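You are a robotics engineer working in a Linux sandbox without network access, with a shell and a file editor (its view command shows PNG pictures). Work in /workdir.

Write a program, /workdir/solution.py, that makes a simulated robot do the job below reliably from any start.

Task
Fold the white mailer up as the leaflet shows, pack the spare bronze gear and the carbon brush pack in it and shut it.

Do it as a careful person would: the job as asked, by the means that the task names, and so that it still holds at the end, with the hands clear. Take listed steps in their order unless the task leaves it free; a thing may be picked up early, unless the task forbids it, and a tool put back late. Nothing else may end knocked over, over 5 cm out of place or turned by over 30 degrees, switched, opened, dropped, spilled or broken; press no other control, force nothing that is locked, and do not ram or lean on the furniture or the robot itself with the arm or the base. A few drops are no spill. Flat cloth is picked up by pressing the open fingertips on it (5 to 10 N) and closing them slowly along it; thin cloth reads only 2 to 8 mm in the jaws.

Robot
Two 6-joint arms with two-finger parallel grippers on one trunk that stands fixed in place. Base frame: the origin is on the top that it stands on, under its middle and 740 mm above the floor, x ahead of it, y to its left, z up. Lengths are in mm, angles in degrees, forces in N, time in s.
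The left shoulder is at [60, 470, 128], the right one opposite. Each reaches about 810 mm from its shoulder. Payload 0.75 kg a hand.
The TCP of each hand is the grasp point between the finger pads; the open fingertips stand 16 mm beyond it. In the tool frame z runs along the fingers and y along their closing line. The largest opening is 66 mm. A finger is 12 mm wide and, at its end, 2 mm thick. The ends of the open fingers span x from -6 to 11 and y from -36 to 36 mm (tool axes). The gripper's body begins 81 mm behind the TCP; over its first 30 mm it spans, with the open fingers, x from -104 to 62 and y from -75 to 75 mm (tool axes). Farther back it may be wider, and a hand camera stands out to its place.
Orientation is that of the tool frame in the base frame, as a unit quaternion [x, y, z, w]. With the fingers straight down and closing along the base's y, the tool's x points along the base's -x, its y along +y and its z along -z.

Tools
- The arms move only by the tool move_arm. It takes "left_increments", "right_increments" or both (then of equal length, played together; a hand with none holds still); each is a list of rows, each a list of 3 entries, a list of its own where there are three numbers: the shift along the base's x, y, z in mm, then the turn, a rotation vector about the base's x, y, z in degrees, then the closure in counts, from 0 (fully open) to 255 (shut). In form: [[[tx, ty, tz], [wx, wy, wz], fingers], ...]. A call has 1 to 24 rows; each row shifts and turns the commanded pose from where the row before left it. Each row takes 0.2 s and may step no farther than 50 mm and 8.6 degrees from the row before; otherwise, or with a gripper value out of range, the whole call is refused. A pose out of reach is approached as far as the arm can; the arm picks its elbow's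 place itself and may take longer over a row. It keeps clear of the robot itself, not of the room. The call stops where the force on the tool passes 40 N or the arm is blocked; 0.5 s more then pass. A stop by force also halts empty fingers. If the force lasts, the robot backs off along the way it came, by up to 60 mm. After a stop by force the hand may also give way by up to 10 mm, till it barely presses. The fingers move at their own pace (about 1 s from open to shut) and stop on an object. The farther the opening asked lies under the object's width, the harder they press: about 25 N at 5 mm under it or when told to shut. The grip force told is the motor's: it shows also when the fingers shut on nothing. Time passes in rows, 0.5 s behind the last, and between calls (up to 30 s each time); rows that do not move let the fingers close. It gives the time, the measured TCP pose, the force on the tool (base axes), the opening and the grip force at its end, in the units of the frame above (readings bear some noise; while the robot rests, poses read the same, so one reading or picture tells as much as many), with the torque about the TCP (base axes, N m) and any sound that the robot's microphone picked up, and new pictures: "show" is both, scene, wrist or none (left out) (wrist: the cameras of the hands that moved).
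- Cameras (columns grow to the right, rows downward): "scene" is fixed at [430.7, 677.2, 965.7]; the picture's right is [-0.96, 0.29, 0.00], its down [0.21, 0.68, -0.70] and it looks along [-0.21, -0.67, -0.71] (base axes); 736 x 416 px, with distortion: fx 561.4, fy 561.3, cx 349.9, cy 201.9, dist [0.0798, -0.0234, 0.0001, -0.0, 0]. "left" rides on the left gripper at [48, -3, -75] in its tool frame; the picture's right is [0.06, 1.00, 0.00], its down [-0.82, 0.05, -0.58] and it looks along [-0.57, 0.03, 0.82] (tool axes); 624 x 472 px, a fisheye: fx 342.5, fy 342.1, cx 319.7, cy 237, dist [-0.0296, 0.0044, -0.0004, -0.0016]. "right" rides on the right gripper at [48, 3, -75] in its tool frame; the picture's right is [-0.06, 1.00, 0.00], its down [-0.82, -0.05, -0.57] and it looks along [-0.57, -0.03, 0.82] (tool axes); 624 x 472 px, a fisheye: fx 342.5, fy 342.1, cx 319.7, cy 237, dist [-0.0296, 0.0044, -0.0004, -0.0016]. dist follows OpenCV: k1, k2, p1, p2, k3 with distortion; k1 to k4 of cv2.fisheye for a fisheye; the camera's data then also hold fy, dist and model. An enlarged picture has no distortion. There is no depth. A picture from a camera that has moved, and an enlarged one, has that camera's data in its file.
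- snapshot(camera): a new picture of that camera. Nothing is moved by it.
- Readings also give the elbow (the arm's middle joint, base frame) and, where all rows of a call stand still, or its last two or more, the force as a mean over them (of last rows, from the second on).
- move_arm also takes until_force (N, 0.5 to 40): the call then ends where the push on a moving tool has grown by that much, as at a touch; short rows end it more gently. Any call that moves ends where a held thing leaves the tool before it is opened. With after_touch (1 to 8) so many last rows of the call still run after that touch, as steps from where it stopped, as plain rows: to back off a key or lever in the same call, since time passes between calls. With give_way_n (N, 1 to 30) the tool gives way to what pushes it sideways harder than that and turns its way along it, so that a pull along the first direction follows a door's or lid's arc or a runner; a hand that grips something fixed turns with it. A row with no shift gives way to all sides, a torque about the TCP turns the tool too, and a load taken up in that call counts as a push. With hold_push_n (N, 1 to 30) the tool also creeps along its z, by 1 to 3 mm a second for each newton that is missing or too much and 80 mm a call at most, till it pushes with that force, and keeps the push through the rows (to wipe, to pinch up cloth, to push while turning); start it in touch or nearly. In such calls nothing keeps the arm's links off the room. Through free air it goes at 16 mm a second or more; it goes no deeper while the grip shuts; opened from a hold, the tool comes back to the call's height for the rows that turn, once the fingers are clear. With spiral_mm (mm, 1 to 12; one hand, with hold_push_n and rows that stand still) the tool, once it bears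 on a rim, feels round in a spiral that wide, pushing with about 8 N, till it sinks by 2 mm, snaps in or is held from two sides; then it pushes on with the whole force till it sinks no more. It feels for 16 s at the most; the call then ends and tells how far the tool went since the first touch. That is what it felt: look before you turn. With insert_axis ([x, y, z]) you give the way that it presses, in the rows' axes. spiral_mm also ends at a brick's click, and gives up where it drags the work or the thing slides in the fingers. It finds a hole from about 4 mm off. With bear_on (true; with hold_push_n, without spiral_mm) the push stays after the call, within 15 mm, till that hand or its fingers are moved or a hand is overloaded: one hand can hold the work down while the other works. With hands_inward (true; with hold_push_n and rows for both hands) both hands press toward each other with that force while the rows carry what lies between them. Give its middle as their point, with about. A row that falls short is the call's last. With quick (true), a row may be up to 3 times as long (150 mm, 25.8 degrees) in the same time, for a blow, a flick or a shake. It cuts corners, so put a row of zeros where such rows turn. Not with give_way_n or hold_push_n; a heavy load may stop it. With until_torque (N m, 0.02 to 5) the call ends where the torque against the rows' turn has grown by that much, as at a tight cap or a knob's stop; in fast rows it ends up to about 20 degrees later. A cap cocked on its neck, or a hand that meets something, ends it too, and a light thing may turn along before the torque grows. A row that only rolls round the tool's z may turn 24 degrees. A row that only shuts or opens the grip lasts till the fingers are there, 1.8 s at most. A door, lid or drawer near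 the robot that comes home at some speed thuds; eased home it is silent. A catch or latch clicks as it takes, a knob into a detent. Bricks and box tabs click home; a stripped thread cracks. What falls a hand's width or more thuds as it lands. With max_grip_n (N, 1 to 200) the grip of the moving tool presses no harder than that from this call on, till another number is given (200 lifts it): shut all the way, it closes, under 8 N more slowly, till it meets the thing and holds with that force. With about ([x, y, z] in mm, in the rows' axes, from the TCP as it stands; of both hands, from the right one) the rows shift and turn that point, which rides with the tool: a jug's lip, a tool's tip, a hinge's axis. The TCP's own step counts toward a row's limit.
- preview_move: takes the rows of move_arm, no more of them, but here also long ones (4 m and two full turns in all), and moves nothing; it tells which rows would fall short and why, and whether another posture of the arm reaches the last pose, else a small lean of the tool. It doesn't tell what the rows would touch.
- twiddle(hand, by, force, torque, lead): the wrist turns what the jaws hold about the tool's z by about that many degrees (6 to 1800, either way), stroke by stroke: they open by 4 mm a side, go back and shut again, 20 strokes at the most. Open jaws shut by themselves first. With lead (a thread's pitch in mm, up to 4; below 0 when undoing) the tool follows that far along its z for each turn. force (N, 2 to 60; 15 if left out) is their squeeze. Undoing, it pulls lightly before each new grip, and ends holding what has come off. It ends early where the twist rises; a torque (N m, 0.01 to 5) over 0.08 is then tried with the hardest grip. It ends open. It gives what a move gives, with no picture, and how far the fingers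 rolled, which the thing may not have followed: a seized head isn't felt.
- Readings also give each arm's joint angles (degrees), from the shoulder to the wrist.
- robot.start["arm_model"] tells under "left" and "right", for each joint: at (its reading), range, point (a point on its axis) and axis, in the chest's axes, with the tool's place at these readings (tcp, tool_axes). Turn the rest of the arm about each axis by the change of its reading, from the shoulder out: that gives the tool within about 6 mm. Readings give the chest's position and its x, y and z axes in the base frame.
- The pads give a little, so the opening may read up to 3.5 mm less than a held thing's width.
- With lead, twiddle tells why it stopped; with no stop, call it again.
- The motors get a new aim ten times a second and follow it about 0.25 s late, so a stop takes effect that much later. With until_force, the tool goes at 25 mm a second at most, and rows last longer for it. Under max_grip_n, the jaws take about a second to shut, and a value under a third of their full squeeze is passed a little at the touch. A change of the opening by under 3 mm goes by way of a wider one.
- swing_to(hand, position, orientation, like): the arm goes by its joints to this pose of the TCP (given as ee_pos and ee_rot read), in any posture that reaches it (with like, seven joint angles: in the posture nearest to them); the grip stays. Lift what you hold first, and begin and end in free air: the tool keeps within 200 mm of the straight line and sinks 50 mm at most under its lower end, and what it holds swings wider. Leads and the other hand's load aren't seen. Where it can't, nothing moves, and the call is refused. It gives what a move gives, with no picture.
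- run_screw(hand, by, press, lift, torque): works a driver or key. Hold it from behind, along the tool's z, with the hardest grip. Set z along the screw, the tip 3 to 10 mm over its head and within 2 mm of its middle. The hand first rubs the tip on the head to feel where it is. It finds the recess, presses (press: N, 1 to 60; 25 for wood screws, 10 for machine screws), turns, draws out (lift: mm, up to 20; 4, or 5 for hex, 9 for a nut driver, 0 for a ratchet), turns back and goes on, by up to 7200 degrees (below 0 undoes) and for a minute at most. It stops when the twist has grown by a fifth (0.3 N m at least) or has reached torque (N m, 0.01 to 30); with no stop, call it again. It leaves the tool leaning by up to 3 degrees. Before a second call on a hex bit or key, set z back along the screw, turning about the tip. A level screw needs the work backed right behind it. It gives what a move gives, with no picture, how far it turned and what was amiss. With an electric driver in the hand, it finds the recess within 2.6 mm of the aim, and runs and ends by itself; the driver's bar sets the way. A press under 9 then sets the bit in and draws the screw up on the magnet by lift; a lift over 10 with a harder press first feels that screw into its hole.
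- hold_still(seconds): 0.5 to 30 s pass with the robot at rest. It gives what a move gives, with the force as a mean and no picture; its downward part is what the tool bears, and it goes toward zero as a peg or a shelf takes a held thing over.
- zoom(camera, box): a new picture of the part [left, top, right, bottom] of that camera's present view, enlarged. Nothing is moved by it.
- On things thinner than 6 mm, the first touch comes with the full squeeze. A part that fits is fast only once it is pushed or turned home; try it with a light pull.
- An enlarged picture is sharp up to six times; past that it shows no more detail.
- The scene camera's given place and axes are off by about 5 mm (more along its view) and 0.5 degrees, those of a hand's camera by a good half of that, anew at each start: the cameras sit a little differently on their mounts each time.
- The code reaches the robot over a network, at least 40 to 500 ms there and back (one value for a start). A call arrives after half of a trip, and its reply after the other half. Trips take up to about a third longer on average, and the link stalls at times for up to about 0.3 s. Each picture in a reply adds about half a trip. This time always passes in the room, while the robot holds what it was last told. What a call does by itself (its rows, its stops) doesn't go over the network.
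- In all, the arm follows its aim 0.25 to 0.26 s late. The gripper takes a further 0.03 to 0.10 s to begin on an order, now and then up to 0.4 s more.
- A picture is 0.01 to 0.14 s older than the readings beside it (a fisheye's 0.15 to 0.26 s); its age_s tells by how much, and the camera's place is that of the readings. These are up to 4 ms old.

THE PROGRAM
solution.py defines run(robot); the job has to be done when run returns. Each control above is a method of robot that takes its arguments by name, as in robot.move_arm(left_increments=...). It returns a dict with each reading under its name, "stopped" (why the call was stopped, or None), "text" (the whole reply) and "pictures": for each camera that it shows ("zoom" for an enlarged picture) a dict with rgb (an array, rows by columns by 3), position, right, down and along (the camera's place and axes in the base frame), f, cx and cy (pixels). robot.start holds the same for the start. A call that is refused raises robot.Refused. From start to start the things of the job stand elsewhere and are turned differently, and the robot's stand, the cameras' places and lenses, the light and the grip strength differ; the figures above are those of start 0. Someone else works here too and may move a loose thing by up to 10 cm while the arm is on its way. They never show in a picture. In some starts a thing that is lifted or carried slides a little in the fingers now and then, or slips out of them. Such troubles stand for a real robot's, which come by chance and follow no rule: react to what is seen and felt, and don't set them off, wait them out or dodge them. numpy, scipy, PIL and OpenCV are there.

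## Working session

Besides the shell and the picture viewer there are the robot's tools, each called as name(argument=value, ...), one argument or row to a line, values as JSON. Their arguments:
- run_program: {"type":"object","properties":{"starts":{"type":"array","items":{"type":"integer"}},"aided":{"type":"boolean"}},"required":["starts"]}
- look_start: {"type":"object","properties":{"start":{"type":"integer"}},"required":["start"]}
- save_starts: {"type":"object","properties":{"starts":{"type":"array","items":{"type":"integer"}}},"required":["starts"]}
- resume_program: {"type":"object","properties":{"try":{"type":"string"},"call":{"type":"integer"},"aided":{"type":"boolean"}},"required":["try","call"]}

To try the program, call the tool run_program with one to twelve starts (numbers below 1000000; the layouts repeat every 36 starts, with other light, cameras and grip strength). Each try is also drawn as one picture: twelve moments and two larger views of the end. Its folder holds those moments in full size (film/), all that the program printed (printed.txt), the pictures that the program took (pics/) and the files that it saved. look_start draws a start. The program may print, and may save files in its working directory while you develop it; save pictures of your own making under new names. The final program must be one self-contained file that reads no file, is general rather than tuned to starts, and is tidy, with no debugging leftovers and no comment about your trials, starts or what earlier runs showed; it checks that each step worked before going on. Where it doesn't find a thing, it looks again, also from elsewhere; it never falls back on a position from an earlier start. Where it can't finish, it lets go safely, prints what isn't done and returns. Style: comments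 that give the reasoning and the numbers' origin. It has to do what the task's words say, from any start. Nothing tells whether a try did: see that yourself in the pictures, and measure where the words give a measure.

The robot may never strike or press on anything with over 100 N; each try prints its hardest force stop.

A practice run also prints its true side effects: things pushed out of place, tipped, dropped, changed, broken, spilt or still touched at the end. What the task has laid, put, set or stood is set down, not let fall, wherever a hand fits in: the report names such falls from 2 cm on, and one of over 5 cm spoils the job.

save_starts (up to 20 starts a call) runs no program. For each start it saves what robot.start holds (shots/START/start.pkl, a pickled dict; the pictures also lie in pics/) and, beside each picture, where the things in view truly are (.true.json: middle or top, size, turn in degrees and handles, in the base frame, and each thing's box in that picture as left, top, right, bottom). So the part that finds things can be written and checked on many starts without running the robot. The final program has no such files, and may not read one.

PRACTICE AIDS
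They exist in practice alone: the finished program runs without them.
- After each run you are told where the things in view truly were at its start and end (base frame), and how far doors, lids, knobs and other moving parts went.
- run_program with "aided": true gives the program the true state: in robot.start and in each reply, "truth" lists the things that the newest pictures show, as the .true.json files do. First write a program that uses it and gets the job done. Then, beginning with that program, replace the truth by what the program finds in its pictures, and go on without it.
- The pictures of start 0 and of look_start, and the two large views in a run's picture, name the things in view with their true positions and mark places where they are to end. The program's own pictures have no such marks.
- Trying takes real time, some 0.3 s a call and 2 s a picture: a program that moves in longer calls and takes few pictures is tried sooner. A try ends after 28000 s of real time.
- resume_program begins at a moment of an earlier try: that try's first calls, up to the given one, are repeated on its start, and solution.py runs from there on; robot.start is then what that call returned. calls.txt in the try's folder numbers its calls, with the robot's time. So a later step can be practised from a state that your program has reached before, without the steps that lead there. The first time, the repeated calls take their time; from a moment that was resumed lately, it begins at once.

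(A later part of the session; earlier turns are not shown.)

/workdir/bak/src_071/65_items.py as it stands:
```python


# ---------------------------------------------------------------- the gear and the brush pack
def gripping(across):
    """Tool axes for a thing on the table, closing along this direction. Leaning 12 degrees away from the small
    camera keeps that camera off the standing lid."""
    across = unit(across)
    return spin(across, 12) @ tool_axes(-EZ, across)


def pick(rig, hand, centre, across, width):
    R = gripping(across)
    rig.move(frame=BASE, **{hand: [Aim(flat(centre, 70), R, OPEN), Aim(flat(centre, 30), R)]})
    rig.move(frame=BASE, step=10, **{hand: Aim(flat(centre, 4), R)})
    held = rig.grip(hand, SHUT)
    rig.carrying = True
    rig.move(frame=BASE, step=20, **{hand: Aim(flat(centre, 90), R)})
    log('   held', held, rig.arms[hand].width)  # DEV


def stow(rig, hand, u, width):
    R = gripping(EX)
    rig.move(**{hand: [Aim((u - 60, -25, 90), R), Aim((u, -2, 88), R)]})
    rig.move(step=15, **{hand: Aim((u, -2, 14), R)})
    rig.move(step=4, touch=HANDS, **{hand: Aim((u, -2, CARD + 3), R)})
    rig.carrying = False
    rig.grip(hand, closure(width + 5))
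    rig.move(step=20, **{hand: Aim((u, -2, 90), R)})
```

```bash
cd /workdir
for s in 144 145 146 149 151 152 153 156 158 160 177; do d=runs/080_start$s; echo "= $s $(grep -h -m1 'checkpoint left_ears' $d/log.txt | cut -c38-90)"; awk '/checkpoint left_ears/{f=1} f' $d/log.txt | grep -m2 " L\[" | tail -1 | cut -c15-150;  grep -h -m1 'checkpoint gr' $d/log.txt | cut -c30-140; done
```

```text
= 144  M(221,3) y90 back=72 front=77 be-=87 fe-=89 w-=11 be
L[59.8  8.2 42.2] e[ 2.7 -0.3 -2.6] F[-1  1 25] w10.1 | front=88 fe+=82 back=91 be+=90
s M(226,7) y93 back=90 front=87 be-=89 fe-=89 i-=5 w-=91 o-=82 t-=18 be+=93 fe+=91
= 145  M(224,8) y91 back=70 front=77 be-=86 fe-=89 w-=12 be
L[57.9 10.1 41.6] e[ 0.7  1.5 -3.2] F[ 1  1 27] w11.0 | front=89 back=82 fe+=85
s M(225,8) y91 back=83 front=89 be-=90 fe-=90 w-=12 o-=90 t-=15 be+=81 fe+=84
= 146  M(222,5) y92 back=68 front=57 be-=84 fe-=89 w-=10 be
L[58.   8.5 42.8] e[ 0.8 -0.  -1.9] F[-2 -1 26] w10.6 | M(222,5,2) y92 t1 front=86 o+=1 fe+=77 back=79
s M(222,5) y92 back=80 front=87 be-=90 fe-=90 w-=10 o-=90 t-=15 be+=78 fe+=72
= 149  M(223,7) y90 back=68 front=76 be-=85 fe-=89 w-=12 be
L[59.3  8.  42.9] e[ 2.2 -0.6 -1.9] F[-1  1 24] w10.7 | M(223,7,2) y90 t1 front=85 fe+=90 o+=1 back=88 be+=91
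s M(227,18) y91 back=90 front=86 be-=88 fe-=89 i-=9 w-=84 o-=78 t-=17 be+=106 fe+=112
= 151  M(223,10) y91 back=69 front=76 be-=86 fe-=88 w-=12 b
L[59.3  6.5 42.8] e[ 2.2 -2.  -2. ] F[-2 -1 25] w10.9 | fe+=88 be+=91 front=83 back=92
s M(228,28) y93 back=93 front=78 be-=88 fe-=88 i-=12 w-=73 o-=69 t-=23 be+=114 fe+=120
= 152  M(216,9) y91 back=72 front=77 be-=86 fe-=90 w-=11 be
L[58.9  7.3 43.3] e[ 1.8 -1.2 -1.5] F[ 3  2 28] w10.5 | M(216,9,2) y91 t1 front=90 fe+=81 o+=1 back=84
s M(217,9) y90 back=84 front=90 be-=90 fe-=90 i-=6 w-=11 o-=90 t-=10 be+=84 fe+=79
= 153  M(205,5) y90 back=68 front=75 be-=85 fe-=88 w-=11 be
L[58.6  8.7 42.9] e[ 1.5  0.1 -1.9] F[ 0  2 28] w9.9 | front=87 fe+=84 back=86 be+=88
s M(205,5) y90 back=87 front=86 be-=90 fe-=90 w-=11 o-=90 t-=17 be+=87 fe+=83
= 156  M(225,5) y90 back=69 front=75 be-=84 fe-=88 w-=11 be
L[58.9  9.7 41.3] e[ 1.8  1.2 -3.4] F[ 0  2 24] w10.8 | M(225,5,2) y90 t1 fe+=86 o+=1 front=85 be+=84 back=82
s M(226,6) y91 back=83 front=85 be-=90 fe-=90 w-=11 o-=90 t-=15 be+=82 fe+=84
= 158  M(222,7) y90 back=68 front=77 be-=86 fe-=90 w-=11 be
L[59.8  5.  43.2] e[ 2.7 -3.6 -1.5] F[-1 -5 30] w11.0 | be+=95 front=85 back=93
s M(226,22) y92 back=93 front=81 be-=89 fe-=90 i-=6 w-=78 o-=72 t-=26 lid=-14 be+=115 fe+=117
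= 160  M(218,5) y89 back=70 front=78 be-=88 fe-=90 w-=11 be
L[58.2  6.7 44.1] e[ 1.1 -1.8 -0.7] F[ 0  1 28] w10.4 | front=89 back=92 be+=95
s M(229,26) y96 back=93 front=81 be-=88 fe-=90 i-=18 w-=22 o-=48 t-=28 be+=122 fe+=127 o+=6
= 177  M(213,6) y90 back=69 front=75 be-=85 fe-=88 w-=12 be
L[58.4  6.4 44.9] e[ 1.3 -2.2  0.1] F[ 2  2 29] w10.9 | front=86 fe+=83 back=93 be+=95
s M(217,21) y92 back=93 front=82 be-=89 fe-=88 i-=12 w-=79 o-=73 t-=20 be+=116 fe+=114
```

```bash
cd /workdir; cat src/65_items.py | sed -n 1,175p | cut -c1-190; grep -B3 -m1 "NOTE" runs/080_start164/log.txt | cut -c1-200;  grep -B3 -m1 "NOTE" runs/080_start160/log.txt | cut -c1-200
```

```text
# ---------------------------------------------------------------- the gear and the brush pack
# The hand's outermost points, from the fingertips' middle: cameras, rail, fingers, wrist (tool axes).
HAND_POINTS = np.array([(62, 0, -85), (-110, 0, -110), (0, 76, -87), (0, -76, -87), (0, 55, -45), (0, -55, -45),
                        (0, 38, -5), (0, -38, -5), (0, 0, -200)], float)
GRIP_HEIGHT, CARRY_HEIGHT = 6.0, 32.0       # of the fingertips; carried low, a part that slips has no way to fall
PARKING = ((250, -335), (165, -320), (255, -425), (60, -300), (-10, -300))      # beside the work, before the right arm


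def gripping(across):
    """Tool axes for a thing on the table, closing along this direction. Leaning 12 degrees away from the small
    camera keeps that camera off the standing lid."""
    across = unit(across)
    return spin(across, 12) @ tool_axes(-EZ, across)


def mailer_points(tracker, x=None):
    M, origin = tracker.frame(x)
    return np.vstack([np.c_[CUT_EDGES[name][::3, :2], np.zeros(len(CUT_EDGES[name][::3]))] @ (M @ R).T + M @ t + origin
                      for name, (R, t) in panel_poses(tracker.angles(x)).items()])


def room(rig, part, tip, R):
    """How far the open right hand stays from the mast, the leaflet, its own arm's foot, the mailer and the other part."""
    p = tip + HAND_POINTS @ R.T
    card = mailer_points(rig.tracker)
    gaps = [np.hypot(p[:, 0], p[:, 1]) - np.where(p[:, 2] < 110, 50, 30),
            np.maximum(p[:, 0] + 45 + .4 * p[:, 2], np.abs(p[:, 1]) - 260),
            np.linalg.norm((p - rig.arms['right'].points[0])[:, :2], axis=1) - 75,
            np.linalg.norm(p[:, None] - card[card[:, 2] > 10], axis=2).ravel()]
    gaps += [np.linalg.norm(p - flat(place, 8), axis=1) - 28 for name, place in rig.places.items() if name != part.name]
    return np.concatenate(gaps).min()


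def heading(rig, aim):
    """The way the right hand's camera points, counted from the way to its shoulder; the wrist can't pass 175."""
    to_shoulder = rig.arms['right'].points[0] - aim.tip
    return np.angle((aim.R[:2, 0] @ [1, 1j]) / (to_shoulder[:2] @ [1, 1j]))


def travel(rig, aim, step=30.0):
    """Take the upright right hand to an aim of the base frame, turning the way round that its wrist allows."""
    now, middle = rig.goal['right'], rig.goal['right'].toward(aim, .5)
    middle.R = turn(EZ, (heading(rig, now) + heading(rig, aim)) / 2 - heading(rig, middle)) @ middle.R
    rig.move(step, frame=BASE, right=[middle, aim])


def best_grip(rig, part, tip, ways):
    """Of these closing directions, the tool axes with the most room and the least twist of the wrist."""
    def merit(R):
        twist = abs(np.degrees(heading(rig, Aim(tip, R))))
        if twist > 150 or rig.arms['right'].posture(tip, R, 1) is None:
            return -1e3
        return min(room(rig, part, tip, R), 25) - twist / 30
    return max((gripping(compass(way)) for way in ways), key=merit)


def seek(rig, part):
    """Look for a part from above, from more than one place: the fingers hide some of each view."""
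    rig.places.pop(part.name, None)
    lift(rig, 235, 'right')
    for x, y in ((220, 265), (130, 220), (290, 330), (290, 120)):
        travel(rig, overlooking('right', x, y))
        note_parts(rig, rig.picture('right'), 'right')
        if part.name in rig.places:
            return
    note_parts(rig, rig.picture('scene'), 'scene')
    if part.name not in rig.places:
        raise Trouble(f'the {part.name} is not to be seen')


def pick(rig, part, lengthwise=False):
    """Take a part up. It is looked at again from just above, as someone may have moved it meanwhile."""
    for _ in range(8):
        if part.name not in rig.places:
            seek(rig, part)
        place = rig.places.pop(part.name)
        tip, yaw, width = flat(place, GRIP_HEIGHT), np.degrees(place[2]), part.width
        R = best_grip(rig, part, tip, (yaw + 90, yaw - 90) if part is PACK else range(0, 360, 20))
        if part is PACK and lengthwise and room(rig, part, tip, R) < 8:
            R, width = best_grip(rig, part, tip, (yaw, yaw + 180)), 51
        travel(rig, Aim(flat(place, 75), R, OPEN))
        note_parts(rig, rig.picture('right'), 'right')
        seen = rig.places.get(part.name)
        if seen is None or np.linalg.norm((seen - place)[:2]) > 15 or abs(np.sin(seen[2] - place[2])) > .3:
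            continue
        R = turn(EZ, np.arctan(np.tan(seen[2] - place[2]))) @ R
        rig.move(frame=BASE, right=Aim(flat(seen, 32), R))
        del rig.places[part.name]
        rig.move(frame=BASE, step=8, right=Aim(flat(seen, GRIP_HEIGHT), R))
        if abs(rig.grip('right', SHUT) - width) < 6:
            rig.carrying = width
            rig.move(frame=BASE, step=12, right=Aim(flat(seen, CARRY_HEIGHT), R))
            return
        rig.grip('right', OPEN)
        lift(rig, 75, 'right')
    raise Trouble(f'the {part.name} could not be picked up')


def holds(rig):
    return abs(rig.arms['right'].width - rig.carrying) < 8


def set_down(rig, part, height, opening):
    """Lower what the right hand carries until it stands on something at this height, and let go."""
    if not holds(rig):
        raise Trouble(f'the {part.name} has slipped out of the fingers')
    goal = rig.goal['right']
    rig.move(frame=BASE, step=15, right=Aim(flat(goal.tip, height + GRIP_HEIGHT + 10), goal.R))
    rig.move(frame=BASE, step=4, touch=HANDS, right=Aim(flat(goal.tip, height + GRIP_HEIGHT - 1), goal.R))
    rig.carrying = False
    rig.grip('right', closure(opening))


def clear_away(rig, places):
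    """Put the parts aside that lie where the blank will pass, on its way through these places (x, y, yaw)."""
    x, swept = rig.tracker.x.copy(), []
    for a, b in zip([x[PLACE].copy()] + places, places):
        for t in np.linspace(0, 1, 6):
            x[PLACE] = a + t * (np.array(b) - a)
            swept.append(mailer_points(rig.tracker, x)[:, :2])

    def in_the_way(place):          # 30 mm for the part, 40 for a slanting finger; the hand must later turn clear of the lid
        return np.linalg.norm(np.vstack(swept) - place[:2], axis=1).min() < 70 or place[1] > -260

    for part in PARTS:
        if part.name not in rig.places:
            seek(rig, part)
    for part in PARTS * 3:
        if part.name not in rig.places:
            seek(rig, part)
        if not in_the_way(rig.places[part.name]):
            continue
        pick(rig, part, lengthwise=True)
        spot = next(np.array(p, float) for p in PARKING if not in_the_way(p)
                    and all(np.linalg.norm(other[:2] - p) > 80 for other in rig.places.values()))
        R = best_grip(rig, part, flat(spot, GRIP_HEIGHT), range(0, 360, 20))
        travel(rig, Aim(flat(spot, CARRY_HEIGHT), R), 22)
        yaw = (np.arctan2(R[1, 1], R[0, 1]) + np.pi / 2 * (rig.carrying < 44)) * (part is PACK)
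        set_down(rig, part, 0, 66)
        rig.places[part.name] = np.array([*spot, yaw])
        lift(rig, 75, 'right')


def in_box(rig, part):
    if part.name not in rig.places:
        return False
    M, origin = rig.tracker.frame()
    return np.all(np.abs(M.T @ (flat(rig.places[part.name]) - origin)) < (70, 45, 1))


def pack(rig, part):
    """Set a part down in its half of the box."""
    R, beside = gripping(EX), (-235, -25)
    rig.move(left=Aim((215, -20, 95), leaning('left', 25, 0, 45)), right=Aim(flat(beside, 100), R))
    pick(rig, part)
    travel(rig, Aim(flat(beside, CARRY_HEIGHT), R).moved(*rig.tracker.frame()), 22)
    rig.move(step=22, right=[Aim(point, R) for point in ((-170, -25, 60), (-125, -25, 92), (-60, -25, 92), (part.berth, -2, 90))])
    set_down(rig, part, CARD, part.width + 9)
    lift(rig, 92, 'right')


def look_for_parts(rig, doubts=()):
    """See what lies in the box, from just above it."""
    rig.move(right=Aim((0, -25, 100), gripping(EX), OPEN))
    note_parts(rig, rig.picture('right'), 'right')
    rig.move(right=Aim((-150, -25, 100), gripping(EX)))
    rig.tracker.may_have_slid(2, 1)
    look_in(rig, doubts)
#46 77s/153 R[-376.1 -217.6   76.5] e[ 0.  -0.9  1.5] F[ 0  0 -6] | 
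   ! right hand out of reach, approached as far as the arm can: row 12 (row 12: the arm would meet the robot's body; short by 27.0 mm and 5.0 degrees)
#47 81s/158 R[-291.9   47.3   75.3] e[0. 0. 0.] F[-7 -5 -1] | 
NOTE making room a pose was out of reach
#65 114s/221 L[105.3 -71.7  17. ] e[ 2.3  0.3 -1. ] F[0 0 5] R[-172.    28.7   16.3] e[-2.   0.7 -1.7] F[-5 15 -1] | 
   ! left hand out of reach, approached as far as the arm can: row 5 (row 5: the arm would meet the robot's body; short by 4.0 mm and 1.0 degrees)
#66 116s/224 L[105.  -72.6   2.7] e[0. 0. 0.] F[ 6 -2 12] R[-168.2   29.3    2.8] e[0. 0. 0.] F[ 0  1 15] | 
NOTE the front wall a pose was out of reach
```

```bash
cd /workdir; awk '/checkpoint right_ears/{f=1} /checkpoint left_ears/{f=0} f' runs/080_start146/log.txt | grep " L\[" | tail -5 | cut -c1-150; awk '/checkpoint s call/{f=1} f' runs/080_start145/log.txt | grep "match\|doubt\|search\|checkpoint" | cut -c1-130 | head -8; for s in 146 152 153 156; do grep "match\|doubt" runs/080_start$s/log.txt | tail -3 | cut -c1-110; done; for s in 145 146 152 153 156; do grep -B2 "checkpoint s call" runs/080_start$s/log.txt | head -1 | cut -c1-90; done
```

```text
#187 378s/727 L[139.2 -31.8  52.9] e[-0.3  0.1  0.4] F[-8 -8 -5] | front=58 fe+=89
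#188 381s/732 L[  13.6 -100.7   30.2] e[  1.6 -15.5   7.5] F[ -4 -10  10] | M(225,5,1) y91 t0 front=34
#189 383s/735 L[ 14.1 -64.3  54.1] e[ 2.1 -7.8 13.6] F[ 5 -5  7] | M(222,5,2) y92 t0 front=75
#190 387s/740 L[140.7 -70.8  94.6] e[ 0.7 -0.8 -0.4] F[ -9 -11  -2] | front=57
#192 392s/745 L[158.  -19.1  94.5] e[-2.   0.9 -0.5] F[-9 -7  1] R[-161.8  -21.6   96.2] e[-1.8 -1.6  1.2] F[ 1  0 -8] | 
== checkpoint s call 353 738s M(228,7) y91 back=91 front=86 be-=89 fe-=89 i-=84 w-=103 o-=90 t-=94 lid=92 be+=89 fe+=89 i+=84 w+=9
   doubt lid flap [91, 0, 15, 30, 45, 60, 78, 91] [   0 -109  -42  -21  -30  -18    0   -4]
#361 match left 126/149 ok (226.3,2.8) y90.4 sd[1.1 1.1] front=86~0 back=92~0 lid=68~1 flap=96~1 fe+=89~0 be+=90~0 o+=89~0 t+=86~0
#361 match right 100/138 ok (225.9,2.7) y90.3 sd[0.8 0.9] front=86~0 back=92~0 lid=68~0 flap=96~1 fe+=89~0 be+=90~0 o+=89~0 t+=86~
== checkpoint lid call 361 751s M(228,7) y91 back=91 front=86 be-=89 fe-=89 i-=85 w-=103 o-=90 t-=94 lid=91 be+=89 fe+=89 i+=84 w+
== checkpoint p call 363 762s M(228,7) y91 back=91 front=86 be-=89 fe-=89 i-=85 w-=103 o-=90 t-=94 lid=91 be+=89 fe+=89 i+=84 w+=9
== checkpoint q call 365 768s M(228,7) y91 back=91 front=86 be-=89 fe-=89 i-=85 w-=103 o-=90 t-=94 lid=91 be+=89 fe+=89 i+=84 w+=9
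== checkpoint s call 373 779s M(228,8) y91 back=91 front=86 be-=89 fe-=89 i-=85 w-=103 o-=90 t-=94 lid=92 be+=89 fe+=89 i+=84 w+=9
   doubt lid flap [91, 0, 15, 30, 45, 60, 78, 91] [   0 -123  -75  -66  -61  -54  -28    0]
#378 match left 148/162 ok (217.5,0.2) y94.6 sd[1.1 1.1] front=85~0 back=92~0 lid=92~0 flap=88~7 fe+=90~0 be+=
#378 match right 147/172 ok (217.4,0.4) y94.6 sd[0.8 0.8] front=85~0 back=92~0 lid=92~0 flap=88~7 fe+=90~0 be+
   doubt lid flap [91, 0, 15, 30, 45, 60, 78, 91] [   0 -106  -66  -32  -25  -32   -6   -6]
#353 match left 144/160 ok (214.0,7.3) y91.0 sd[1.1 1.1] front=85~0 back=92~0 lid=92~0 flap=88~7 fe+=89~0 be+=
#353 match right 128/157 ok (213.8,7.5) y90.9 sd[0.8 0.9] front=85~0 back=92~0 lid=92~0 flap=88~7 fe+=89~0 be+
   doubt lid flap [91, 0, 15, 30, 45, 60, 78, 91] [  0 -93 -66 -87 -52 -60 -42  -6]
#389 match left 147/169 ok (217.9,3.4) y90.5 sd[1.1 1. ] front=85~0 back=92~0 lid=92~0 flap=88~7 fe+=89~0 be+=
#389 match right 120/156 ok (217.5,3.9) y90.5 sd[0.8 0.8] front=85~0 back=92~0 lid=92~0 flap=88~7 fe+=89~0 be+
   doubt lid flap [91, 0, 15, 30, 45, 60, 78, 91] [   0 -104  -24  -32  -20  -34   -2   -4]
#378 match left 151/193 ok (231.9,2.1) y89.4 sd[1.2 1.1] front=58~1 back=92~0 lid=91~0 flap=88~7 fe+=90~0 be+=
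#378 match right 104/183 BAD (231.8,3.2) y89.4 sd[1.2 1.1] front=59~1 back=92~0 lid=91~0 flap=88~7 fe+=90~0 be
#352 738s/1310 R[ 10.5 -37.6  62. ] e[0.5 6.1 2.9] F[ 1  0 15] | 
#369 756s/1383 R[ 10.6 -39.4  62. ] e[0.6 5.2 2.9] F[ 0  0 17] | 
#344 735s/1378 R[ 10.1 -38.3  62.3] e[0.1 5.9 3.2] F[-5  3 16] | 
#380 728s/1319 R[ 10.8 -39.7  62.6] e[0.8 4.4 3.4] F[ 1  0 16] | 
#369 680s/1263 R[ 12.  -37.7  62.1] e[2.  6.4 2.9] F[-1  0 16] | 
```

```bash
cd /workdir; wc -l src/*
```

```text
   87 src/10_geometry.py
   88 src/20_mailer.py
  141 src/30_arm.py
  275 src/40_tracker.py
  119 src/45_finding.py
  148 src/50_rig.py
  150 src/60_moves.py
  111 src/62_looking.py
  170 src/65_items.py
  239 src/70_walls.py
  106 src/75_hems.py
  136 src/80_lid.py
  160 src/90_job.py
 1930 total
```

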